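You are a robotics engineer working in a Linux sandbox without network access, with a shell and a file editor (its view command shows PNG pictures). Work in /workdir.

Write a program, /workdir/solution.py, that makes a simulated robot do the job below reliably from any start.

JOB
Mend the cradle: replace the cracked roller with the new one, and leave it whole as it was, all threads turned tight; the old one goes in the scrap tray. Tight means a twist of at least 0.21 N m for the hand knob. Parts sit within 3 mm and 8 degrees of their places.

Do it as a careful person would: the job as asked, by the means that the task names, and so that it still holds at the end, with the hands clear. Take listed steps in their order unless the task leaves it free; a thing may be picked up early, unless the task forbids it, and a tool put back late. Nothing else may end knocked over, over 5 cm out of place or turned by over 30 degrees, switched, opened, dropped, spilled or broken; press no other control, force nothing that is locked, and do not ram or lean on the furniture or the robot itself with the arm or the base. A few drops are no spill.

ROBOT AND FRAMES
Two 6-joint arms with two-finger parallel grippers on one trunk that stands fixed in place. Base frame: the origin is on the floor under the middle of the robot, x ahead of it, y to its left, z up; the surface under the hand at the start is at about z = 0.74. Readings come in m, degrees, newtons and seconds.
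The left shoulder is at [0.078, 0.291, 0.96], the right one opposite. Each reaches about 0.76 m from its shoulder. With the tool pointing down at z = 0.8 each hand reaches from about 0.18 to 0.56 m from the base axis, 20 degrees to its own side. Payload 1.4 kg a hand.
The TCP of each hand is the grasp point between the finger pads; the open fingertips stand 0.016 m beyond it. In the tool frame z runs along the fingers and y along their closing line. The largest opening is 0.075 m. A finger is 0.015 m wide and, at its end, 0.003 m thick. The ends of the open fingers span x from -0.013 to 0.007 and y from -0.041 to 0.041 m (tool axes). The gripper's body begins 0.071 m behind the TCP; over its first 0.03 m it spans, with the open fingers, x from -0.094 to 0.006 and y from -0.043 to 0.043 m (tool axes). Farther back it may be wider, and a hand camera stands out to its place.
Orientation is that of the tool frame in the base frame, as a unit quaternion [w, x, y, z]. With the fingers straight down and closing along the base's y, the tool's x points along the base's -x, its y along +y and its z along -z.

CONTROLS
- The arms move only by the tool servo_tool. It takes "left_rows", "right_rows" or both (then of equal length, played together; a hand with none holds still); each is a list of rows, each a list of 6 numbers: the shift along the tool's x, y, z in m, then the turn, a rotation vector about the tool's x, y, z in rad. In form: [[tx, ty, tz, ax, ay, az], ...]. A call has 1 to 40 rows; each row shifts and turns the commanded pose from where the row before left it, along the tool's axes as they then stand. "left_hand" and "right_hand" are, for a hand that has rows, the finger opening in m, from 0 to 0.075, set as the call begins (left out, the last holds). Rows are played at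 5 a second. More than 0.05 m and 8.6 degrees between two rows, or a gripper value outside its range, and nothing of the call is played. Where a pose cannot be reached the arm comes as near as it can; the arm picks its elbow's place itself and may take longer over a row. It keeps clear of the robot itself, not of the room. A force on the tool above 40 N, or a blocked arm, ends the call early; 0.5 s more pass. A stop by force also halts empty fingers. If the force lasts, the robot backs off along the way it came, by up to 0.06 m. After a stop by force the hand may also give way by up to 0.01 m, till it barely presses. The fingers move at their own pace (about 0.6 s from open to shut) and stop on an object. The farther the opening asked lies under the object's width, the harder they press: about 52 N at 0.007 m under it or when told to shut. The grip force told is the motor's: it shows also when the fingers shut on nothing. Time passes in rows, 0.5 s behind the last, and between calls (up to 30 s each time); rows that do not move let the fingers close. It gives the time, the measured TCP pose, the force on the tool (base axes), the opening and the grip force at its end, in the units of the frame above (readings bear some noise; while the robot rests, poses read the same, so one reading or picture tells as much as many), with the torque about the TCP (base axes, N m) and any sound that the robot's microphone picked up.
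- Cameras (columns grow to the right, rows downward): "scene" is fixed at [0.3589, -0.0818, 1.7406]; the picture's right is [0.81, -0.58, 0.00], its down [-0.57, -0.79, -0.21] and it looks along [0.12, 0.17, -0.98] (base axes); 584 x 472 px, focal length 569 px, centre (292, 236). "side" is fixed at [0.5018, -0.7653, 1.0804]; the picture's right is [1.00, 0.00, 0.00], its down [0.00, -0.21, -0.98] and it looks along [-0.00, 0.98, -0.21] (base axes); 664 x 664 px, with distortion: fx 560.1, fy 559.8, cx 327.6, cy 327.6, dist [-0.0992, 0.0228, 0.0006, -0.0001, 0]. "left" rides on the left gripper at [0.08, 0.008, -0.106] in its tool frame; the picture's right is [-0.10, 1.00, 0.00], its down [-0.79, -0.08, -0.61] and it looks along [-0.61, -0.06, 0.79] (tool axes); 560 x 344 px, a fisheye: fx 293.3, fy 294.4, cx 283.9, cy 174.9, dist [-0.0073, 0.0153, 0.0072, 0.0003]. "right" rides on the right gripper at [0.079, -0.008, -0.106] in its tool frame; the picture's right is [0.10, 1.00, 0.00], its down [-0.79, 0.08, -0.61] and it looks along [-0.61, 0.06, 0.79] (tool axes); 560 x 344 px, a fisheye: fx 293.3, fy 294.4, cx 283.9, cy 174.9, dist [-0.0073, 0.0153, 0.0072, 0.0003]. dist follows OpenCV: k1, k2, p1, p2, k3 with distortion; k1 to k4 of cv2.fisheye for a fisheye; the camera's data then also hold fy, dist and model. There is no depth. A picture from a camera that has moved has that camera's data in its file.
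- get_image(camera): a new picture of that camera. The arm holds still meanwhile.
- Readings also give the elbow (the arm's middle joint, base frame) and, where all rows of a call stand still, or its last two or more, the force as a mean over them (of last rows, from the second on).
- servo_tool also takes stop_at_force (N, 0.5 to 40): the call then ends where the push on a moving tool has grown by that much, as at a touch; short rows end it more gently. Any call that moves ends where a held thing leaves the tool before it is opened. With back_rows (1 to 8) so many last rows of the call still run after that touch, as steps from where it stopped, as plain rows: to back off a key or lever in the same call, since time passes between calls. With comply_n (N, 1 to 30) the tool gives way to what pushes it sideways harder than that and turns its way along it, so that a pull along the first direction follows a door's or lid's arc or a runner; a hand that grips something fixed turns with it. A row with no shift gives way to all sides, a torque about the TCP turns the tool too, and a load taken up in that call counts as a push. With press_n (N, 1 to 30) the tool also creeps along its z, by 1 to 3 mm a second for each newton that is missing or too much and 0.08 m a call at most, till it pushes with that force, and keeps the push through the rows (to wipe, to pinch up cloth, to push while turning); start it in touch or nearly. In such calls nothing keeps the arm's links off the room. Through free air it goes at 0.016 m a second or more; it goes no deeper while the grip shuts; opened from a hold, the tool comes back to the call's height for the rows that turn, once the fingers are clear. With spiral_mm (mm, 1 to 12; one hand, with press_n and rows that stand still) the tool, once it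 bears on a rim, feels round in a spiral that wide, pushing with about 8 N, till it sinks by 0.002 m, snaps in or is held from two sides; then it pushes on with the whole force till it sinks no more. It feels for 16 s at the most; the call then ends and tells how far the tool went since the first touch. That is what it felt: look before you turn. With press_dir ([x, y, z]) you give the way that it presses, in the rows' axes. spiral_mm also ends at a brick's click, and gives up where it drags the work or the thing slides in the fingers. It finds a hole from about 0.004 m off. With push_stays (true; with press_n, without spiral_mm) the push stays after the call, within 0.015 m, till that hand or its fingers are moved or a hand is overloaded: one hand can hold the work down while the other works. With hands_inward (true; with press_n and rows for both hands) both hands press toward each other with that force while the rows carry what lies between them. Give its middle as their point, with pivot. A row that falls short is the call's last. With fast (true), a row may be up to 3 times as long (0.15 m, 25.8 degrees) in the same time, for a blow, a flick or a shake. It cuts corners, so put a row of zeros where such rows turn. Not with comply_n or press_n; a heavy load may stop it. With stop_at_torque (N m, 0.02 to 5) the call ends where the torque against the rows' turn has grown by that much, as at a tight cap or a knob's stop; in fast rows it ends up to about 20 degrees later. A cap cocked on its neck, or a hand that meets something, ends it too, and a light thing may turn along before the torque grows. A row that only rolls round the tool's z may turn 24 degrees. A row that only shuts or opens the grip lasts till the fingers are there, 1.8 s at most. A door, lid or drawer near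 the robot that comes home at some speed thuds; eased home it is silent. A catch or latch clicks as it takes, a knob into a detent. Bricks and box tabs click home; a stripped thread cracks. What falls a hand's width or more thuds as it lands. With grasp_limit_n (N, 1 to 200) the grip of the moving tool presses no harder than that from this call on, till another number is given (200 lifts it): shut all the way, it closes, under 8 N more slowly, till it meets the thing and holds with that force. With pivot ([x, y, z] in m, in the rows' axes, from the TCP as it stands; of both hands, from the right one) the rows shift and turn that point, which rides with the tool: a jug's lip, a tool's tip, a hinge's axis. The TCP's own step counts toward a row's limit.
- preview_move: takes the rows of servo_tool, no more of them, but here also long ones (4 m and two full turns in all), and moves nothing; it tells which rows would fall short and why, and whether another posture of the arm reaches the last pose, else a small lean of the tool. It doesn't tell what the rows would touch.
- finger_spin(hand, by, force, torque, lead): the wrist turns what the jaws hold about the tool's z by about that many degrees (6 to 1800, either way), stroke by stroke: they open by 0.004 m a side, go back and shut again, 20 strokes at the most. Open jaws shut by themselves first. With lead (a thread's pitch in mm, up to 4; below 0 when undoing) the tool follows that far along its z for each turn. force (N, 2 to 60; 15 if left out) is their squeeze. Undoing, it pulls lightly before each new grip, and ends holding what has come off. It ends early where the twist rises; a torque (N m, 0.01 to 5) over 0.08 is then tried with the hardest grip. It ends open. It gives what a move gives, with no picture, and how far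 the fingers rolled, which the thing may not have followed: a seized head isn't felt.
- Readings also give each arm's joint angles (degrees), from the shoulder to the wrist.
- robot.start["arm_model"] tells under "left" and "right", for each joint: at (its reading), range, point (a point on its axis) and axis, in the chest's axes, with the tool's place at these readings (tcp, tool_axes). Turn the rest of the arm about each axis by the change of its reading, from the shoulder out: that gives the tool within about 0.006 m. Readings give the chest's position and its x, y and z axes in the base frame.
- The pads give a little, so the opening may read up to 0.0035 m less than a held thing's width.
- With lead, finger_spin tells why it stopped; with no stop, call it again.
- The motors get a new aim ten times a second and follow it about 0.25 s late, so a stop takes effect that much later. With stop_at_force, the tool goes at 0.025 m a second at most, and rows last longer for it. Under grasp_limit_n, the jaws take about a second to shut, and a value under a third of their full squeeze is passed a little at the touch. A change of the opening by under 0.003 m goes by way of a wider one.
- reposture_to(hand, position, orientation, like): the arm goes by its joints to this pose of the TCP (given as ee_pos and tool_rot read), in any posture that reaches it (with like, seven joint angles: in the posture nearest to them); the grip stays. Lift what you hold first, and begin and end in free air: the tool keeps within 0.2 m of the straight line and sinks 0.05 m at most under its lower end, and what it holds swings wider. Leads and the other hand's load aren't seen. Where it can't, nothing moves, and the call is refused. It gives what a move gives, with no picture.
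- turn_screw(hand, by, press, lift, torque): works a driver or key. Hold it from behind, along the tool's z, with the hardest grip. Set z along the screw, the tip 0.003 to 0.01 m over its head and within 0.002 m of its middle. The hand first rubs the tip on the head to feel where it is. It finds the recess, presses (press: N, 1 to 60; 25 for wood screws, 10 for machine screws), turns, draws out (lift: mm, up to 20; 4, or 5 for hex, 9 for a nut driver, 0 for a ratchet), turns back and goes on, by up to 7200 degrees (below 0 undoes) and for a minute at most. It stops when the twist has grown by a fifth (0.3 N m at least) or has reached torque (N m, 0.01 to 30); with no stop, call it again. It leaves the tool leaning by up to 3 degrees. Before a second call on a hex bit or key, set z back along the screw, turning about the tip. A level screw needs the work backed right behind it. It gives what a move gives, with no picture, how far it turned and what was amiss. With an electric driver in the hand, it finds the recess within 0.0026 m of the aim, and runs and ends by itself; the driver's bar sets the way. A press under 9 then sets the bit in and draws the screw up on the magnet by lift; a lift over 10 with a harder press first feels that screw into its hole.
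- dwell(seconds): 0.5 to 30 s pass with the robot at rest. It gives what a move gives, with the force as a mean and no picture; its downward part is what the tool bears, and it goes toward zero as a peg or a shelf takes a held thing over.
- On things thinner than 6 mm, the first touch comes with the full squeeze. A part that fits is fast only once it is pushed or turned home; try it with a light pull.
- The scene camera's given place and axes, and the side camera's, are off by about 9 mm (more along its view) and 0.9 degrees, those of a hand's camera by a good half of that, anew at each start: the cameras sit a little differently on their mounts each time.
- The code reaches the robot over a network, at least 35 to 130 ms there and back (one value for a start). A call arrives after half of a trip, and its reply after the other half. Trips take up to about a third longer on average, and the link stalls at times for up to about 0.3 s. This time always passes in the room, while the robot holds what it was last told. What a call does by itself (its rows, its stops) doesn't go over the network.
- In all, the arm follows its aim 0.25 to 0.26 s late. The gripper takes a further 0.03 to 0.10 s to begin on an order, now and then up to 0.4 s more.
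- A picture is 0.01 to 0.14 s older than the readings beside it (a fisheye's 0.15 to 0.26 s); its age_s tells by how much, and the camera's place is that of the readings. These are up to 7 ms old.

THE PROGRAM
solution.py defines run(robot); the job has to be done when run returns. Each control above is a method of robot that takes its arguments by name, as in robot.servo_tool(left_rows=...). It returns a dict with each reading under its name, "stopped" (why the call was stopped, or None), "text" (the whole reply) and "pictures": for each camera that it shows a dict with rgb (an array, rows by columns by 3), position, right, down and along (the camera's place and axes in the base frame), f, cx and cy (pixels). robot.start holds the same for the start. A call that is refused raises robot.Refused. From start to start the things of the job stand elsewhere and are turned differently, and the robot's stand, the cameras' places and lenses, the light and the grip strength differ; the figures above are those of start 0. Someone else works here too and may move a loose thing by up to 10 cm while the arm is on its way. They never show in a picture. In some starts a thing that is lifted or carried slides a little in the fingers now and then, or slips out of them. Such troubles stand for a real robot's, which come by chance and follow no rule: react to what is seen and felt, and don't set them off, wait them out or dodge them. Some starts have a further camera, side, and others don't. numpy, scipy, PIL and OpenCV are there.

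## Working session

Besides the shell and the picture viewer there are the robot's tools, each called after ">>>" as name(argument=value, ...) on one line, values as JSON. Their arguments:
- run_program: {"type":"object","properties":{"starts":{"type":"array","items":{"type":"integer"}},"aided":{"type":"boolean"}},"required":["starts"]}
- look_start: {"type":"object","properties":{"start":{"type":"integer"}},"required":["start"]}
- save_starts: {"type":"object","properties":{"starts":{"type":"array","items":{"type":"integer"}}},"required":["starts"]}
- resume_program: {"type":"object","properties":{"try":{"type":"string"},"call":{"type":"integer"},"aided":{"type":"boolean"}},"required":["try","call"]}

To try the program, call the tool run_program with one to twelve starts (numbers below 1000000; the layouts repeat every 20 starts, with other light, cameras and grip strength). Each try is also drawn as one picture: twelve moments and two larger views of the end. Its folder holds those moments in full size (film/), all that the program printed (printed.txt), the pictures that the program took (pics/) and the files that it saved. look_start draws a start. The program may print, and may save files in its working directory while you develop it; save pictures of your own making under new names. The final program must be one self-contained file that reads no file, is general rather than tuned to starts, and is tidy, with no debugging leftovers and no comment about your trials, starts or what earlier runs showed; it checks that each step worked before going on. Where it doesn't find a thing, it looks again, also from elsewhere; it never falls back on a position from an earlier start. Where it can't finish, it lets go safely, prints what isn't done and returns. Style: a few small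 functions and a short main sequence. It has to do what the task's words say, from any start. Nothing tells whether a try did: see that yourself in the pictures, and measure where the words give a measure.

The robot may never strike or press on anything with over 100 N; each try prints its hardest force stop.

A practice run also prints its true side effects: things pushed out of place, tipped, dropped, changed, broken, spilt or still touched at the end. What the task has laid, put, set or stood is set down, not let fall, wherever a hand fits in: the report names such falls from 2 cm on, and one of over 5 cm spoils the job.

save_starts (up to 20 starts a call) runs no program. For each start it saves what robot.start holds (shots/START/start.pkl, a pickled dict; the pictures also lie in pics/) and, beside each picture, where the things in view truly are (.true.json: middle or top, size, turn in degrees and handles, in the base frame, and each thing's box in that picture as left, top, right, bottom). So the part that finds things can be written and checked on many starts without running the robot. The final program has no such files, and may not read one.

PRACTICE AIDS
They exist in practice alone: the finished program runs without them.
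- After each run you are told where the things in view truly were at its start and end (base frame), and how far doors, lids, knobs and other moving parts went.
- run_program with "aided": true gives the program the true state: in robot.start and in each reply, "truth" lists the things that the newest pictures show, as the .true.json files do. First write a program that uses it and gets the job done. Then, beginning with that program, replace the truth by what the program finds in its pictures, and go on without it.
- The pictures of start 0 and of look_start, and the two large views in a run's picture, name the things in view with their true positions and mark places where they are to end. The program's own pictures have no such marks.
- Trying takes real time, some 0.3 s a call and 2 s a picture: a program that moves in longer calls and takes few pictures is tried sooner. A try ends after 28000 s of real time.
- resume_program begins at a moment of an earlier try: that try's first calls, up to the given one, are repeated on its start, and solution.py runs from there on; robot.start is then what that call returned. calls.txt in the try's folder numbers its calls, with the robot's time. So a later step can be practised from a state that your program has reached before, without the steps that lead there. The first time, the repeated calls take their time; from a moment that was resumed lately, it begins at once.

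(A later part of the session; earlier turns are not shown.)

```bash
cd /workdir/dev; cat top.py eye.py bench.py plans.py
```

```text
# ------------------------------------------------------------------ the table from above

CELL, CORNER = 0.004, np.array([0.0, -1.0])
GRID = np.dstack([*(np.mgrid[:260, :450] * CELL + CORNER[:, None, None]), np.zeros((260, 450))])


def cells(points):
    index = np.round((points[..., :2] - CORNER) / CELL).astype(int).clip(0, np.array(GRID.shape[:2]) - 1)
    return index[..., 0], index[..., 1]


def from_above(view, image, z):
    """An image of the view laid on the grid at the height z; NaN outside the picture and where it is hidden."""
    laid = view.sample(image.astype(np.float32), apply(inverse(view.pose), GRID + z * UP))
    for part in view.hiding:
        seen, back = ~np.isnan(laid), inverse(part.at)
        hidden = hides(part.shape, apply(back, GRID[seen] + z * UP), (back @ view.pose)[:3, 3])
        laid[seen] = np.where(hidden, np.nan, laid[seen])
    return laid


def grown(mask, radius):
    return ndimage.distance_transform_edt(~mask) * CELL <= radius if mask.any() else mask


def around(T, radius):
    return np.linalg.norm((GRID - T[:3, 3])[..., :2], axis=2) < radius


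def under(parts, points=GRID):
    """Which of the points lie under the boxes of upright parts."""
    local = [(apply(inverse(part.at), points)[..., :2], part.shape.box[:, :2]) for part in parts]
    return sum((((xy >= box[0]) & (xy <= box[1])).all(-1) for xy, box in local), np.zeros(points.shape[:-1], bool))


def template(parts, paint, patch):
    """The cells that parts fill with this paint, counted against those next to them. "any" is their edge."""
    inside = np.any([under([part], patch) & part.shape.holds(apply(inverse(part.at), patch) * [1, 1, 0])
                     for part in parts if part.paint == paint], axis=0)
    if paint == "any":
        inside = grown(inside, CELL) & grown(~inside, CELL)
    fringe = grown(inside, 0.012) & ~inside
    return inside / inside.sum() - fringe / fringe.sum()


def search(maps, parts, headings, allowed):
    """For each heading, the allowed place where parts best match the maps of their paints: (score, pose), best first."""
    reach = int(np.hypot(*corners(parts)[:, :2].T).max() / CELL) + 5
    patch, found = np.dstack([*np.mgrid[-reach:reach + 1, -reach:reach + 1] * CELL, np.zeros((2 * reach + 1,) * 2)]), []
    for angle in headings:
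        score = allowed * np.mean([cv2.filter2D(image, -1, template(placed(yawed(angle), parts), paint, patch))
                                   for paint, image in maps.items()], axis=0)
        index = np.unravel_index(np.argmax(score), score.shape)
        found.append((score[index], shift(*GRID[index] + TABLE * UP) @ yawed(angle)))
    return sorted(found, key=lambda match: -match[0])


def spot(view, parts, headings, allowed=True, unknown=True):
    """Search a picture for a model that stands on the table, by its colours if it has any."""
    marks = [part for part in parts if part.paint in ("green", "brown", "red")] or parts[:1]
    z = TABLE + marks[0].at[2, 3] + marks[0].shape.box[:, 2].mean()
    maps = {paint: np.nan_to_num(from_above(view, view.mask(paint), z), nan=0.3) * unknown
            for paint in {part.paint for part in marks}}
    return search(maps, marks, headings, allowed)


def bare_table(view, footprints):
    """The cells of the plain surface round things that stand on the table, and a little way past the picture's edge."""
    ring = grown(footprints, 0.06) & ~grown(footprints, 0.02)
    shade = view.sample(view.channels["light"], apply(inverse(view.pose), GRID + TABLE * UP))
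    plain = (from_above(view, view.mask("any"), TABLE) < 0.5) & (shade > 0.55 * np.nanpercentile(shade[ring], 70))
    past, nearest = ndimage.distance_transform_edt(grown(np.isnan(shade), 0.008), return_indices=True)
    labels = ndimage.label(~grown(~plain[tuple(nearest)] | (past * CELL > 0.07), 0.012))[0]
    touching = np.bincount(labels[ring], minlength=labels.max() + 1) > 30
    return grown(touching[labels] & (labels > 0), 0.012)


def find_leaflet(view, bare, known):
    """The leaning leaflet as an obstacle: it begins where the bare table ends in front of its green pictures."""
    green = np.where(known, np.nan, from_above(view, view.mask("green"), TABLE + 0.072))
    pictures = ndimage.binary_opening(green > 0.5)
    if not pictures.any():
        return []
    covered = np.where(np.isnan(from_above(view, view.mask("green"), TABLE)) | known, 0.5, ~bare)
    parts = [Part(Prism([rectangle(0.21, 0.04)], 0, 1), shift(y=0.04), "print")] + [
        Part(Prism([rectangle(0.035, 0.03)], 0, 1), shift(x, 0.036), "green") for x in (0, 0.135)]
    foot = search({"print": covered, "green": np.nan_to_num(green, nan=0.1)}, parts,
                  heading(GRID[pictures].mean(0)) + np.arange(-150, -29, 3), grown(pictures, 0.2))[0][1]
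    return [Part(CARD, foot @ pose(turn=(np.radians(65), 0, 0)))]


# ------------------------------------------------------------------ the cameras

def picture(robot, camera):
    return robot.get_image(camera=camera)["pictures"][camera]


def hand_picture(arm):
    arm.still()
    return picture(arm.robot, arm.side)


def hand_view(arm, shot, tool):
    """The view of a hand's camera, with the tool at this pose."""
    view = View(shot)
    view.pose, view.hiding = tool @ inverse(arm.mount), placed(tool, fingers(arm.width) + [Part(PALM, np.eye(4))])
    return view


def find_mount(arm, shots):
    """The tool's pose in its camera's frame, from the fingers: they alone stay dark in all the pictures."""
    view = View({**shots[-1], "rgb": np.max([shot["rgb"] for shot in shots], axis=0)})
    doubt = (0.005, 0.005, 0.005, 0.35, 0.35, 0.35)
    return inverse(view.pose) @ fit(view, arm.reading, fingers(arm.width, "dark"), doubt, span=18).pose


def fit_joints(arm, sightings):
    """Set the joints' offsets and the arm's base so that each posture gives the tool pose that was seen in it;
    returns the worst miss that is left."""
    postures, tools = (np.array(x) for x in zip(*sightings))
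    scale = np.r_[[0.05] * 6, 0.02, 0.02, 0.005]

    def misses(x):
        arm.true.rest, arm.true.base = arm.told.rest + (x * scale)[:6], shift(*(x * scale)[6:])
        return arm.true.linearise(tools, postures)[0] / np.repeat([0.0007, 0.004], 3)

    best = optimize.least_squares(lambda x: np.r_[misses(x).ravel(), x], np.zeros(9), loss="soft_l1", f_scale=2)
    return abs(misses(best.x)).max()


def sight(view, expected, parts, doubt, guesses=(), span=0):
    """The best fit of a model; where it is poor, the guesses are tried too. A lone knob's lobes may stand anyhow."""
    def best(T):
        return max((fit(view, T, [replace(part, at=part.at @ yawed(phase)) for part in parts], doubt, span)
                    for phase in ((0, 20, 40) if parts[0].shape is LOBES else (0,))), key=Fit.share)

    first = best(expected)
    others = [best(expected @ guess) for guess in guesses if first.share() < 0.8]
    return max([first, *others], key=lambda found: found.share() + 0.08 * (found is first))


def check_grip(arm, thing):
    if not thing.width[0] < arm.width < thing.width[1]:
        raise Trouble(f"the fingers are not on the {thing.name}")


def track(view, arm, load):
    """Correct the pose of a thing in the fingers, where it may have slid or swivelled. Of a knob, only a shift
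    across the line of sight shows clearly."""
    check_grip(arm, load)
    axes, doubt, slides = np.eye(4), (0.003, 0.0007, 0.003, 2, 4, 1), [
        pose((x, 0, z), (0, np.radians(angle), 0))
        for x, z, angle in product((0, -0.008, 0.008), (0, 0.006), (0, -8, 8, -16, 16, -26, 26))]
    if load.parts[0].shape is LOBES:
        axes, doubt, slides = shift(z=0.012) @ rolled(-34), (0.003, 0.0007, 0.0003, 0.5, 0.5, 0.5), ()
    found = sight(view, arm.pose @ axes, placed(inverse(axes) @ load.at, load.parts), doubt, slides)
    say("   hand", load.name, "%.2f" % found.share(), sum(found.seen), err(inverse(arm.pose) @ found.pose @ inverse(axes), np.eye(4)))  #D
    shot(view, found)  #D
    if found.share() < 0.3:
        raise Trouble(f"the {load.name} has slid in the fingers")
    load.at = inverse(arm.pose) @ found.pose @ inverse(axes) @ load.at

# ------------------------------------------------------------------ the bench: what lies where

class Bench:
    """The arms and the things. Poses are in the frame of the scene camera, to which the arms are calibrated."""

    def __init__(self, robot):
        self.robot = robot
        self.arms, self.hands = [Arm(robot, side) for side in ("left", "right")], []
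        self.cradle = Thing("cradle", [Part(WALLS, np.eye(4), "any")] + [Part(PIN, shift(x)) for x in STUDS], 0,
                            (0.004, 0.004, 0.002, 0.5, 0.5, 1.5))
        self.tray, self.old, self.new = scrap_tray(), roller("cracked roller", "brown"), roller("new roller", "green")
        self.sound = [roller("roller", "green") for _ in SLOTS[1:]]
        self.frame, self.knobs = keeper_frame(), [hand_knob() for _ in STUDS]
        self.things = [self.cradle, self.tray, self.old, self.new, *self.sound, self.frame, *self.knobs]
        self.assemble(0)
        self.trunk, self.leaflet = Part(SLAB, shift(z=0.85)), []
        self.bare, self.kept, self.tray_first = np.zeros(GRID.shape[:2], bool), False, None

    def assemble(self, slot):
        """Set each part's seat in the cradle, with the cracked roller in this slot."""
        rollers = self.sound[:slot] + [self.old] + self.sound[slot:]
        self.seats = {self.frame: shift(z=RIM), **{knob: shift(x, 0, DECK) for knob, x in zip(self.knobs, STUDS)},
                      **{thing: shift(x, 0, AXLE) for thing, x in zip(rollers, SLOTS)}}
        for thing, seat in self.seats.items():
            thing.at, thing.holder = seat, self.cradle
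        self.seats[self.new] = self.seats[self.old]

    def seat(self, thing):
        return self.cradle.pose @ self.seats[thing]

    def fitted(self, thing):
        """Note that a thing has gone into its seat or, a knob, onto the start of its thread."""
        thing.at, thing.holder = shift(z=THREAD * (thing in self.knobs)) @ self.seats[thing], self.cradle

    def held(self, holder):
        return [thing for thing in self.things if thing.holder is holder]

    def model(self, thing):
        """A thing's parts with those of all that it holds. Of the shut cradle's own edges only the window's are clear."""
        parts = thing.parts + [part for other in self.held(thing) for part in placed(other.at, other.parts)]
        if self.frame.holder is not thing:
            return parts
        return [replace(part, paint=None) if part.paint == "any" else part for part in parts] + [
            Part(WINDOW, self.frame.at, "light", (0.0005, 0.0005, 0, 0, 0, 0.3), solid=False)]

    def solids(self, but=()):
        """The parts of all that has been found and that no hand holds, where they are."""
        return [part for thing in self.held(None) if thing.at is not None for other in [thing, *self.held(thing)]
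                if thing not in but and other not in but for part in placed(other.pose, other.parts)]

    def clearance(self, arm, q, points):
        """How far points that ride with the tool stay from obstacles, in each posture. The robot goes by its
        readings when it keeps clear of itself."""
        return np.minimum(distance(self.solids() + self.leaflet + [self.trunk], apply(arm.true.forward(q), points)),
                          distance(BODY, apply(arm.told.forward(q), points)))

    def levels(self, thing, lost):
        """Where a lost thing may lie: its height, the cells for its middle, and the cells that show nothing else like it."""
        unknown = ~grown(under(self.solids(lost + [self.frame, self.tray] + [self.old] * (thing is self.tray))), 0.006)
        yield thing.height, unknown, unknown
        if thing.at is not None and thing in self.seats and self.cradle not in lost:
            alike = [part for part in self.solids(lost) if part.paint == thing.parts[0].paint != "any"]
            yield RIM + 0.005, under(placed(self.cradle.at, self.cradle.parts)), ~under(alike)

    def find(self, view, thing, radius, lost):
        """Search a picture for a lost thing, within a radius of where it was last."""
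        near, headings, matches = True, np.arange(0, 180, 6), []
        if thing.at is not None:
            near, headings = around(thing.at, radius), heading(thing.at[:, 0]) + headings - 90
        elif thing is self.cradle:
            self.assemble(max(range(3), key=lambda slot: self.assemble(slot) or spot(view, self.model(thing), headings)[0][0]))
        for height, allowed, unknown in self.levels(thing, lost):
            model = placed(shift(z=height), self.model(thing))
            discount = 0.35 * (thing in self.knobs and (height > 0 or radius > 0.1))    # many a dark spot is like a knob
            for score, place in spot(view, model, headings[:1] if thing in self.knobs else headings, near & allowed, unknown)[:4]:
                if score > 0.15:
                    found = fit(view, place, model, (0.006, 0.006, 0, 0, 0, 4), reaches=(6, 4, 3, 2, 2))
                    matches.append((score + found.share() - discount, found.pose @ shift(z=height)))
        score, place = max(matches, key=lambda match: match[0], default=(0, None))
        say("   find", thing.name, radius, "%.2f" % score, *([] if place is None else ["z %.0f" % (place[2, 3] * 1000 - 740), versus(self, thing, place)]))  #D
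        if score > 0.95:
            thing.at = place
            lost.remove(thing)

    def survey(self):
        """Find all loose things: from above, with the arms out of the way, and what is hidden there from the hands."""
        for arm in self.arms:
            park(self, arm)
        view, lost = View(picture(self.robot, "scene")), self.held(None)
        self.trunk.at = max((fit(view, shift(x, 0, 0.85), [Part(SLAB, np.eye(4), "dark")], (0.01, 0, 0, 0, 0, 1))
                             for x in (0, -0.015, 0.015)), key=lambda found: found.share() - 10 * abs(found.pose[0, 3])).pose
        view.hiding = self.leaflet + placed(shift(x=0.008), [self.trunk])
        for radius, thing in product((0.03, 0.4), self.held(None)):
            if thing in lost:
                self.find(view, thing, radius, lost)
        known, seeds = grown(under(self.solids(lost)), 0.025), under(self.solids(lost + self.things[2:]))
        if seeds.any():
            self.bare = bare_table(view, seeds) | self.bare & known
            self.leaflet = self.leaflet or find_leaflet(view, self.bare, known)
        while lost:
            seek(self, lost[0], lost)
        for thing in self.held(None):
            if not thing.on_table:
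                inspect(self, thing)

    def look(self, arm, thing=None, span=15):
        """Correct, by the arm's camera, the pose of what its hand holds and that of a thing in view."""
        view = hand_view(arm, hand_picture(arm), arm.pose)
        hand = view.hiding
        for load in self.held(arm):
            view.hiding = hand + self.solids()
            track(view, arm, load)
            hand = hand + placed(load.pose, load.parts)
        if thing:
            whole = thing.holder or thing
            view.hiding = hand + self.solids(but=[whole])
            expected = whole.at if whole.height else upright(whole.at, whole.at[2, 3])
            found = sight(view, expected, self.model(whole), whole.doubt, whole.guesses, span)
            say("   look", whole.name, "%.2f" % found.share(), sum(found.seen), err(found.pose, whole.at))  #D
            shot(view, found)  #D
            if found.share() < 0.45:
                raise Trouble(f"the {whole.name} is not where it was")
            whole.at = found.pose
        if thing in self.knobs and thing.holder and thing.at[2, 3] > DECK + PITCH:
            view.hiding = hand + self.solids(but=[thing])
            say("   on stud %.2f" % sight(view, thing.pose, KNOB, (0.002, 0.002, 0.002, 0, 0, 0)).share())  #D
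            if sight(view, thing.pose, KNOB, (0.002, 0.002, 0.002, 0, 0, 0)).share() < 0.3:
                thing.lose()
                raise Trouble("a hand knob has fallen off its stud")

# ------------------------------------------------------------------ planning

def strain(bench, arm, tools, opening):
    """How awkward each tool pose is; infinite where it is out of reach or the hand would hit something."""
    cost = np.full(tools.shape[:-2], np.inf)
    tilt = np.degrees(np.arccos(np.clip(-tools[..., 2, 2], -1, 1)))
    near = (tilt < 66) & (np.linalg.norm(tools[..., :3, 3] - 0.17 * tools[..., :3, 2] - arm.true.points[0], axis=-1) < 0.62)
    if near.any():
        q, ok = arm.true.solve(tools[near])
        near[near], hull = ok, hand_hull(opening)
        points, tips = apply(tools[near], hull), np.linalg.norm(hull, axis=1) < 0.045
        gap = np.minimum(bench.clearance(arm, q[ok], hull[~tips]), points[..., 2].min(-1) - TABLE + 0.012)
        for thing in bench.held(None):
            parts = placed(thing.at, thing.parts)
            gap = np.where(under(parts, tools[near][:, :3, 3]), gap, np.minimum(gap, distance(parts, points[:, tips])))
        q = np.degrees(q[ok])
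        margin = np.minimum(q - np.degrees(arm.true.limits[0]), np.degrees(arm.true.limits[1]) - q).min(-1)
        cost[near] = (tilt[near] / 30 + (np.maximum(0, 58 - q[:, 2]) / 16) ** 2 + (np.maximum(0, 12 - margin) / 6) ** 2
                      + (np.maximum(0, 0.02 - gap) / 0.01) ** 2 + np.where(gap < 0.003, np.inf, 0))
    return cost


def pick_costs(bench, thing, place, hands):
    """The strain of each of a thing's grasps at a place, for each of the hands."""
    return np.array([strain(bench, arm, place @ thing.grasps, thing.opening) + thing.awkward for arm in hands])


def put_costs(bench, thing, goals, hands):
    """The least strain with which each of a thing's grasps, in each of the hands, brings it to one of the goals."""
    alike = len(ROLLS) if thing.parts[0].shape is SPOOL else 1
    grasps = thing.turns[::2] @ thing.grasps[:len(thing.grasps) // alike, None]
    return np.tile([np.min([strain(bench, arm, goal @ grasps, thing.opening).min(1) for goal in goals], axis=0)
                    for arm in hands], alike)


def free_places(bench, thing):
    """Poses in which a thing would lie on the bare table with room around it, nearest to the cradle first."""
    blocked = ~bench.bare | bench.kept & (thing is not bench.frame) | grown(under(bench.solids(but=[thing])), 0.01)
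    for part in bench.leaflet:
        blocked |= grown(under([replace(part, at=upright(part.at, 0))]), 0.01)
    room = ndimage.distance_transform_edt(~blocked) * CELL
    centres = GRID[::5, ::5][room[::5, ::5] > thing.parts[0].shape.box[1, :2].min()] + (TABLE + thing.height) * UP
    centres = centres[np.argsort(np.linalg.norm(centres - bench.cradle.at[:3, 3], axis=1))[:500]]
    headings = {LOBES: [0], SPOOL: range(0, 180, 30), PLATE: range(0, 360, 15)}[thing.parts[0].shape]
    places = np.array([shift(*centre) for centre in centres]).reshape(-1, 1, 4, 4) @ [yawed(h) for h in headings]
    gaps = room[cells(apply(places, corners(thing.parts)))].min(-1)
    places, gaps = places[gaps > 0.004], gaps[gaps > 0.004]
    costs = (np.maximum(0, 0.035 - gaps) / 0.018) ** 2 + np.linalg.norm(places[:, :3, 3] - thing.pose[:3, 3], axis=1) / 0.2
    return places, costs


def best_of(costs, what):
    if not np.isfinite(costs).any():
        raise Trouble(f"no hand can {what}")
    say("   plan", what, "%.1f" % costs.min())  #D
    return np.unravel_index(np.argmin(costs), costs.shape)


def plan_aside(bench, thing):
    """The hand and grasp that best take a thing to a free place, and that place."""
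    picks, (places, costs) = pick_costs(bench, thing, thing.pose, bench.hands), free_places(bench, thing)
    ways = np.full((*picks.shape, len(places)), np.inf)
    for hand, grasp in zip(*np.unravel_index(np.argsort(picks, axis=None)[:48], picks.shape)):
        worth = picks[hand, grasp] + costs < ways.min(initial=np.inf)
        ways[hand, grasp, worth] = picks[hand, grasp] + costs[worth] + strain(
            bench, bench.hands[hand], places[worth] @ thing.grasps[grasp], thing.opening)
    hand, grasp, place = best_of(ways, f"put the {thing.name} aside")
    return bench.hands[hand], thing.grasps[grasp], places[place]


@dataclass
class Strokes:
    """How a hand turns a knob: tilted so, between two headings."""
    arm: Arm
    tilt: float
    low: float
    high: float

    @property
    def step(self):
        """Degrees a row: the more the hand is tilted, the farther the arm has to swing."""
        return np.interp(self.tilt, [0, 25, 45], [17, 8, 6])


def plan_strokes(bench, knob):
    axis, headings, tilts = shift(*bench.seat(knob)[:3, 3]), np.arange(-180, 181, 5), range(0, 46, 5)
    tools = axis @ knob_grasps(headings, tilts).reshape(len(tilts), -1, 4, 4)
    costs, spans = np.array([strain(bench, arm, tools, knob.opening) for arm in bench.hands]), {180: 0, 120: 1, 60: 3.5}
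    worst = [ndimage.maximum_filter1d(costs, span // 5 + 1, mode="constant", cval=np.inf) + extra for span, extra in spans.items()]
    span, hand, tilt, middle = best_of(np.array(worst), "turn the hand knob")
    half = list(spans)[span] / 2
    say("   strokes", bench.hands[hand].side, tilts[tilt], headings[middle] - half, headings[middle] + half)  #D
    return Strokes(bench.hands[hand], tilts[tilt], headings[middle] - half, headings[middle] + half)
```

```bash
cd /workdir/dev; cat moves.py knobs.py
```

```text
# ------------------------------------------------------------------ getting about

def ladder(arm, q, top):
    """The postures straight above q, up to a height."""
    T = arm.true.forward(q)
    return [q] + arm.postures([shift(z=z) @ T for z in np.arange(top - T[2, 3], 0.003, -0.025)[::-1]], q)


def bowed(arm, start, end, inward):
    """The postures from one to another, with the tool drawn in towards the shoulder on the way."""
    across = np.linspace(start, end, 9)
    tools, bow = arm.true.forward(across), inward * np.sin(np.linspace(0, np.pi, 9))[:, None]
    tools[:, :2, 3] -= unit(tools[:, :2, 3] - arm.true.points[0, :2]) * bow
    return arm.true.solve(tools, across, beyond=0.03)[0][::2] if inward else across[::8]


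def travel(bench, arm, T, chain=None, **options):
    """Bring the tool to the pose T: up, across as low as is safe, and down."""
    for other in bench.arms:
        if other is not arm and not chain:
            park(bench, other)
    before = arm.reading  #D
    arm.command(arm.aim)
    say("      sync0", err(arm.reading, before)) if abs(err(arm.reading, before)).max() > 2 else 0  #D
    goal, margin, ways = (chain or arm.true).solve(T)[0], 0.03 if bench.hands else 0.06, []
    hull = np.vstack([hand_hull(OPEN)] + [corners(placed(load.at, load.parts)) for load in bench.held(arm)])
    for level in np.arange(min(arm.pose[2, 3], T[2, 3]), 1.08, 0.012):
        up, down = ladder(arm, arm.q, level), ladder(arm, goal, level)
        for inward in (0, 0.05, 0.1, 0.15, 0.2):
            across = bowed(arm, up[-1], down[-1], inward)
            q = ndimage.zoom(across, (25 / len(across), 1), order=1)
            gap = min(bench.clearance(arm, q, hull).min(), apply(arm.true.forward(q), hull)[..., 2].min() - TABLE, margin)
            ways.append((level + inward / 4 + 2000 * (margin - gap) ** 2, [*up[1:], *across, *down[::-1], *[goal] * 3]))
            ways[-1] += (level, inward, gap)  #D
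        if min(way[0] for way in ways) < level + 0.012:
            break
    say("   travel", arm.side, np.array(min(ways, key=lambda way: way[0])[2:]) * 1000, T[:3, 3] * 1000)  #D
    arm.follow(min(ways, key=lambda way: way[0])[1], **options)
    before = arm.reading  #D
    arm.command(arm.aim)
    say("      sync", err(arm.reading, before)) if abs(err(arm.reading, before)).max() > 2 else 0  #D
    say("      arrived", err(arm.pose, T)) if bench.held(arm) else 0  #D


def park(bench, arm):
    """Fold an arm to its side, out of the other's way and out of the scene camera's view."""
    if not arm.parked:
        shoulder = arm.told.points[0]
        T = shift(*shoulder[:2], 1.02) @ yawed(80 * np.sign(shoulder[1])) @ shift(0.22) @ pointing(0)
        travel(bench, arm, T, arm.told)
        arm.parked = True


def viewpoint(bench, arm, point, back, extra=0, yaw=0, lean=0):
    """A tool pose from which the hand's camera sees a point, tilted no more than the reach asks for."""
    target = shift(*point)
    tools = np.array([target @ pointing(arm.true.azimuth(target), tilt + extra, lean) @ yawed(yaw * share) @ shift(z=-back)
                      for share in (1, 0.6, 0.3) for tilt in [*range(0, 60, 3), *range(-3, -40, -3)]])
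    tools[:, 2, 3] = tools[:, 2, 3].clip(TABLE + 0.15)
    q, ok = arm.true.solve(tools)
    ok &= (q[:, 2] > 0.5) & (bench.clearance(arm, q, hand_hull(OPEN)) > 0.04)
    return tools[np.argmax(ok)] if ok.any() else None


def calibrate(bench, arm):
    """Learn how the arm really stands, from up to six pictures of the cradle; tells whether the arm is of use."""
    arm.true, cradle, shots = Chain(bench.robot.start, arm.side), bench.cradle.at, []
    for x, *way in ((0, 0.13, 5, 0, 0), (0, 0.1, 0, 0, -15), (0.06, 0.11, 0, 45, 0), (-0.05, 0.08, 10, 70, 0),
                    (0, 0.1, 25, 0, 15), (-0.05, 0.09, 10, -70, 0), (0.05, 0.14, 15, -40, 10), (0, 0.16, 15, 35, -10)):
        T = viewpoint(bench, arm, apply(cradle, [x, 0, DECK]), *way)
        if T is not None and len(shots) < 6:
            travel(bench, arm, T)
            shots.append((hand_picture(arm), arm.posture))
    if len(shots) < 4:
        return False
    arm.mount = find_mount(arm, [shot for shot, _ in shots])
    model, sightings, worst = bench.model(bench.cradle), [], np.inf
    for shot, q in shots:
        view, expected = hand_view(arm, shot, arm.true.forward(q)), cradle
        if not sightings:
            expected = spot(view, model, heading(cradle[:, 0]) + np.arange(-12, 13, 4), around(cradle, 0.08))[0][1]
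        found = fit(view, expected, model, (0.02, 0.02, 0.02, 5, 5, 5), span=45)
        say("   cal %.2f" % found.share(), err(found.pose, cradle))  #D
        globals()["shot"](view, found)  #D
        if found.share() > 0.55:
            sightings.append((q, cradle @ inverse(found.pose) @ arm.true.forward(q)))
            worst = fit_joints(arm, sightings)
    if worst > 6 and len(sightings) > 4:
        worst = fit_joints(arm, min(combinations(sightings, len(sightings) - 1), key=lambda some: fit_joints(arm, some)))
    say("calib", arm.side, len(sightings), round(worst, 1), np.degrees(arm.true.rest - arm.told.rest), arm.true.base[:3, 3] * 1000)  #D
    if len(sightings) < 4 or worst > 12:
        arm.true = Chain(bench.robot.start, arm.side)
        raise Trouble(f"the {arm.side} hand's pictures of the cradle do not agree")
    return True


def seek(bench, thing, lost):
    """Look for a lost thing with the hands' cameras: over where it was last, then all round."""
    outlooks = [(arm, apply(shift(*arm.true.points[0, :2], TABLE) @ yawed(angle), [reach, 0, 0]))
                for arm in bench.hands or bench.arms for reach in (0.35, 0.55) for angle in (0, -35, 35, -70, 70)]
    if thing.at is not None:
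        last = np.r_[thing.at[:2, 3], TABLE]
        outlooks = sorted(outlooks + [(arm, last) for arm in bench.hands], key=lambda outlook: np.linalg.norm(outlook[1] - last))
    for arm, point in outlooks:
        T = viewpoint(bench, arm, point, 0.2)
        if T is not None:
            travel(bench, arm, T, opening=OPEN)
            view = hand_view(arm, hand_picture(arm), arm.pose)
            view.hiding += bench.leaflet + [bench.trunk] + bench.solids(lost)
            bench.find(view, thing, 0.4, lost)
            if thing not in lost:
                return
    raise Trouble(f"the {thing.name} is nowhere to be seen")


def inspect(bench, thing):
    """Look from close by at a thing that has fallen onto the cradle, where it may lie aslant."""
    for arm in sorted(bench.hands, key=lambda arm: np.linalg.norm(thing.at[:3, 3] - arm.true.points[0])):
        T = viewpoint(bench, arm, thing.at[:3, 3], 0.08)
        if T is not None:
            travel(bench, arm, T, opening=OPEN)
            return bench.look(arm, thing, span=45)


# ------------------------------------------------------------------ taking, laying and fitting things

def reach_for(bench, arm, thing, grasp):
    """Bring the open fingers round a thing, looking at it on the way."""
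    travel(bench, arm, thing.pose @ grasp @ shift(z=-0.06), opening=thing.opening)
    bench.look(arm, thing, span=45)
    arm.land(thing.pose @ grasp @ shift(z=-0.028), within=0.004)
    bench.look(arm, thing)
    arm.land(thing.pose @ grasp, tries=3)


def take(bench, arm, thing, grasp):
    say("take", thing.name, arm.side, grasp[:3, 3] * 1000, "tool z", (thing.pose @ grasp)[:3, 2], versus(bench, thing))  #D
    reach_for(bench, arm, thing, grasp)
    grasp = grasp @ shift(*(inverse(thing.pose @ grasp) @ arm.pose)[:3, 3] * [1, 0, 1])
    arm.grip(0)
    say("   width", arm.width, versus(bench, thing))  #D
    check_grip(arm, thing)
    thing.at, thing.holder = inverse(grasp), arm
    lifted = shift(z=0.035) @ arm.pose
    arm.rise(0.035, step=0.005)
    say("   risen", err(arm.pose, lifted))  #D
    arm.land(lifted, within=0.004, lever=0.1, tries=3)
    bench.look(arm)
    say("   lifted", versus(bench, thing))  #D


def let_go(arm, thing):
    arm.release(thing.opening)
    arm.follow(arm.line(arm.pose @ shift(z=-0.035)))


def best_turn(bench, thing, goals):
    """The goal, turned in a way that makes no difference to the thing, that suits the hand that holds it best."""
    goals = goals[:, None] @ thing.turns
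    return best_of(strain(bench, thing.holder, goals @ inverse(thing.at), thing.opening), f"put the {thing.name} there")


def set_down(bench, thing, *places):
    """Lower a held thing onto a place right under it or, if it comes to rest too high there, onto the next. Let go,
    and see that it stays."""
    arm = thing.holder
    for place in places:
        arm.land(shift(z=0.012) @ place @ inverse(thing.at), within=0.004, tries=2)
        arm.settle(0.03)
        check_grip(arm, thing)
        height = thing.pose[2, 3] - place[2, 3]
        if height < 0.003:
            break
    if height > 0.015:
        raise Trouble(f"something is in the way under the {thing.name}")
    thing.at, thing.holder = upright(thing.pose, place[2, 3]), None
    let_go(arm, thing)
    say("   laid", thing.name, "dz %.1f" % (height * 1000), versus(bench, thing))  #D
    bench.look(arm, thing, span=24)


def lay(bench, thing, place):
    travel(bench, thing.holder, shift(z=0.03) @ place @ inverse(thing.at))
    thing.holder.still()
    set_down(bench, thing, place)


def lay_aside(bench, thing, *later):
    """Lay a held thing on the free place that suits its hand best, in this grasp and in the later ones."""
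    places, costs = free_places(bench, thing)
    places = places[:, None] @ thing.turns[::3]
    costs = costs[:, None] + sum(strain(bench, thing.holder, places @ grasp, thing.opening) for grasp in (inverse(thing.at), *later))
    lay(bench, thing, places[best_of(costs, f"put the {thing.name} aside")])


def clear_away(bench, thing):
    """Lift a thing off the cradle, if that is where it lies, and lay it on the table."""
    if not thing.on_table:
        arm, grasp, _ = plan_aside(bench, thing)
        take(bench, arm, thing, grasp)
        lay_aside(bench, thing)


def bring_near(bench, thing, goals):
    """Move a thing to a free place from which some hand can take it to one of the goals."""
    picks, puts = pick_costs(bench, thing, thing.pose, bench.hands), put_costs(bench, thing, goals, bench.hands)
    hand, grasp = best_of(picks, f"reach the {thing.name}")
    take(bench, bench.hands[hand], thing, thing.grasps[grasp])
    places, costs = free_places(bench, thing)
    ways = np.transpose(np.unravel_index(np.argsort(puts + thing.awkward, axis=None)[:20], puts.shape))
    costs = costs + np.min([puts[hand, grasp] + strain(bench, bench.hands[hand], places @ thing.grasps[grasp], thing.opening)
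                            for hand, grasp in ways], axis=0)
    best = np.argsort(costs)[:300]
    places = places[best, None] @ thing.turns[::3]
    costs = costs[best, None] + strain(bench, thing.holder, places @ inverse(thing.at), thing.opening)
    lay(bench, thing, places[best_of(costs, f"bring the {thing.name} nearer")])


def carry_costs(bench, thing, goals):
    return pick_costs(bench, thing, thing.pose, bench.hands) + put_costs(bench, thing, goals, bench.hands)


def fetch(bench, thing, goals):
    """Take a thing so that the same hand can bring it to one of the goals."""
    costs = carry_costs(bench, thing, goals)
    if not np.isfinite(costs).any():
        bring_near(bench, thing, goals)
        costs = carry_costs(bench, thing, goals)
    hand, grasp = best_of(costs, f"carry the {thing.name} to its place")
    take(bench, bench.hands[hand], thing, thing.grasps[grasp])


def hover(bench, thing, turn, farther):
    """Bring a held thing, by sight, to just short of going into its seat. How far it is from the camera is the least
    sure, so it is aimed a little farther or nearer."""
    arm, (clear, mouth), lever = thing.holder, thing.heights, np.linalg.norm(thing.feet[0])

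    def over_seat(height):
        tool = bench.seat(thing) @ turn @ inverse(thing.at)
        return shift(*height * UP + farther * np.cross(tool[:3, 1], UP)) @ tool

    travel(bench, arm, over_seat(clear + 0.02))
    for height, within, span in ((clear + 0.008, 0.003, 30), (clear, 0.002, 15), (mouth, 0.001, 15)):
        bench.look(arm, bench.cradle, span)
        arm.land(over_seat(height), within, lever, tries=6)
    say("   above", err(thing.pose, bench.seat(thing) @ turn), "true", in_cradle(bench, thing))  #D


def insert(bench, thing, turn):
    """Fit a held roller or frame into its seat in the cradle."""
    arm = thing.holder
    for farther in (0, 0, -0.004, 0.004):
        hover(bench, thing, turn, farther)
        for lower in (lambda: arm.settle(0.03), arm.feel_for_hole):
            lower()
            bench.look(arm, bench.cradle)
            heights = (apply(thing.pose, thing.feet) - apply(bench.seat(thing) @ turn, thing.feet))[:, 2]
            say("   down", heights * 1000, "true", in_cradle(bench, thing))  #D
            if heights.max() < 0.008:
                return
        arm.rise(0.025)
    raise Trouble(f"the {thing.name} does not go into its place")

# ------------------------------------------------------------------ the hand knobs

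def arc(arm, axis, tilt, start, end, step, rise=0.0):
    """The postures that take the fingers round a knob from one heading to another."""
    shares = np.linspace(0, 1, int(np.ceil(abs(end - start) / step)) + 1)[1:]
    return arm.postures([shift(z=rise * s) @ axis @ knob_grasps([start + (end - start) * s], [tilt])[0] for s in shares])


def knob_axis(knob):
    return shift(*knob.pose[:3, 3])


def swing(knob, strokes, start, end):
    """Open the fingers and take them round the knob to the start of a stroke."""
    arm, over = strokes.arm, shift(z=0.012) @ knob_axis(knob)
    arm.grip(knob.opening)
    arm.follow(arc(arm, over, strokes.tilt, start, start + (end - start) / 100, strokes.step)
               + arc(arm, over, strokes.tilt, start, end, strokes.step), pace=20)
    arm.still()
    arm.land(knob_axis(knob) @ knob_grasps([end], [strokes.tilt])[0], within=0.003, tries=3)


def engage(bench, knob, strokes, end):
    """Bring the open fingers round a knob on its stud, at this end of the strokes."""
    middle = (strokes.low + strokes.high) / 2
    reach_for(bench, strokes.arm, knob, inverse(knob.pose) @ knob_axis(knob) @ knob_grasps([middle], [strokes.tilt])[0])
    swing(knob, strokes, middle, end)


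def unscrew(bench, knob):
    """Turn a knob off its stud and lay it on the table."""
    if knob.holder is not bench.cradle:
        return clear_away(bench, knob)
    strokes = plan_strokes(bench, knob)
    arm, span, grasp = strokes.arm, strokes.high - strokes.low, knob_grasps([0], [strokes.tilt])[0]
    engage(bench, knob, strokes, strokes.low)
    for _ in range(int(10 * 360 / span)):
        rise = PITCH * span / 360 * (knob.at[2, 3] < DECK + THREAD)
        arm.grip(0)
        arm.follow(arc(arm, knob_axis(knob), strokes.tilt, strokes.low, strokes.high, strokes.step, rise), pace=20)
        check_grip(arm, knob)
        knob.at = shift(z=rise) @ knob.at
        say("   stroke", arm.width, err(arm.pose, knob_axis(knob) @ knob_grasps([strokes.high], [strokes.tilt])[0]), "true", in_cradle(bench, knob))  #D
        if knob.at[2, 3] > DECK + THREAD - PITCH / 4 and arm.pull((knob_axis(knob) @ grasp)[2, 3]):
            knob.at, knob.holder = inverse(grasp), arm
            bench.look(arm)
            return lay_aside(bench, knob)
        swing(knob, strokes, strokes.high, strokes.low)
    raise Trouble("a hand knob does not come off")


def resting(lie):
    """A knob's pose over the table when it lies turned over by so many degrees."""
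    return shift(z=np.interp(lie, [0, 90, 180], [0.0105, 0.0144, 0.0053])) @ rolled(lie) @ shift(z=-0.0105)


def examine(bench, knob):
    """See from the side whether a knob stands upright, lies on its edge or lies upside down: 0, 90 or 180."""
    tools = knob.pose @ knob_grasps(range(0, 360, 15), [45])
    hand, tool = best_of(np.array([strain(bench, arm, tools, knob.opening) for arm in bench.hands]), "look at the hand knob")
    arm = bench.hands[hand]
    travel(bench, arm, tools[tool] @ shift(z=-0.035), opening=knob.opening)
    view = hand_view(arm, hand_picture(arm), arm.pose)
    fits = [(sight(view, upright(knob.at, TABLE) @ yawed(turn), placed(resting(lie), KNOB), knob.doubt, span=45), lie)
            for lie, turn in [(0, 0), (180, 0), *product([90], range(0, 360, 10))]]
    found, lie = max(fits, key=lambda each: each[0].share())
    say("   lies", lie, np.array([each[0].share() for each in fits[:2]]), "%.2f" % max(each[0].share() for each in fits[2:]), versus(bench, knob))  #D
    shot(view, found)  #D
    if found.share() < 0.5:
        raise Trouble("a hand knob is not where it was")
    knob.at = found.pose
    return lie


def tip(bench, knob, lie):
    """Take a knob by its lobes, swing the hand over, and lay it down a quarter turn nearer to upright."""
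    grasps, turns = np.array([pinch(0.012, 0, -35), pinch(0.012, 180, 45)]), knob.turns if lie == 180 else knob.turns[:1]
    costs = [strain(bench, arm, knob.pose @ turns[:, None] @ grasps, knob.opening) for arm in bench.hands]
    hand, turn, grasp = best_of(np.array(costs), "turn the hand knob over")
    knob.at, knob.parts = knob.at @ turns[turn], placed(resting(lie), KNOB)
    try:
        take(bench, bench.hands[hand], knob, grasps[grasp])
        knob.at, knob.parts = knob.at @ resting(lie) @ inverse(resting(lie - 80)), placed(resting(lie - 90), KNOB)
        lay_aside(bench, knob, grasps[grasp])
    finally:
        knob.parts = KNOB


def stand_up(bench, knob):
    """Get a knob that has fallen to stand upright on the table."""
    clear_away(bench, knob)
    for _ in range(4):
        lie = examine(bench, knob) if knob.fallen else 0
        if not lie:
            knob.fallen = False
            return
        for lie in range(lie, 0, -90):
            tip(bench, knob, lie)
    raise Trouble("a hand knob does not stand upright")


def start_thread(bench, knob):
    """Set a knob on its stud and turn it, till it holds against a light pull."""
    if knob.holder is bench.cradle:
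        return
    stand_up(bench, knob)
    strokes = plan_strokes(bench, knob)
    arm, grasps = strokes.arm, knob_grasps(range(0, 360, 15), [strokes.tilt])
    if strain(bench, arm, knob.pose @ grasps, knob.opening).min() > 8:
        bring_near(bench, knob, bench.seat(knob)[None])
    take(bench, arm, knob, grasps[best_of(strain(bench, arm, knob.pose @ grasps, knob.opening), "reach the hand knob")])
    start = np.clip(arm.true.azimuth(bench.seat(knob)), strokes.low + 30, strokes.high)
    for farther in (-0.0013, -0.0013, -0.0035, 0.0007, -0.0013, -0.0055):
        hover(bench, knob, yawed(start + 90 - heading(bench.cradle.at[:, 0]) - heading(inverse(knob.at)[:, 1])), farther)
        arm.settle(0.023)
        axis = shift(*bench.seat(knob)[:3, 3] + THREAD * UP)
        say("   down", (knob.pose - axis)[:3, 3] * 1000, "true", in_cradle(bench, knob))  #D
        arm.follow(arc(arm, axis, strokes.tilt, start, strokes.low, 8, -0.002))
        say("   turned", "true", in_cradle(bench, knob))  #D
        if not arm.pull((axis @ grasps[0])[2, 3]):
            bench.fitted(knob)
            return let_go(arm, knob)
    raise Trouble("a hand knob does not go onto its stud")


def tighten(bench, knob):
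    """Turn a knob down its stud: in long strokes, then in short steps, and in very short ones once the twist grows,
    till it is well past what the job asks for."""
    start_thread(bench, knob)
    strokes = plan_strokes(bench, knob)
    arm, now, turned, twists = strokes.arm, strokes.high, 0, [0.08] * 3
    engage(bench, knob, strokes, now)
    while turned < 9 * 360:
        if now < strokes.low + 3:
            swing(knob, strokes, now, strokes.high)
            now = strokes.high
        if arm.opening:
            arm.grip(0)
        step = 4 if twists[-1] > np.median(twists) + 0.1 else 60 if knob.at[2, 3] > DECK + PITCH else 18
        step = min(step, now - strokes.low)
        arm.follow(arc(arm, knob_axis(knob), strokes.tilt, now, now - step, 8, -PITCH * step / 360))
        check_grip(arm, knob)
        now, turned, knob.at = now - step, turned + step, shift(z=max(-PITCH * step / 360, DECK - knob.at[2, 3])) @ knob.at
        twists.append(arm.twist)
        say("   stroke %.0f now %.0f lag %.1f twist %.2f" % (step, now, (heading(arm.pose[:, 1]) - now) % 180 - 90, arm.twist), arm.width, "true", in_cradle(bench, knob), versus(bench, bench.cradle))  #D
        if twists[-1] > np.median(twists) + 0.33:
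            say("   tight", turned, np.array(twists[-12:]), np.median(twists), "true", in_cradle(bench, knob))  #D
            if knob.at[2, 3] > DECK + 2 * PITCH:
                raise Trouble("a hand knob jams on its stud")
            return let_go(arm, knob)
    raise Trouble("a hand knob does not get tight")
```

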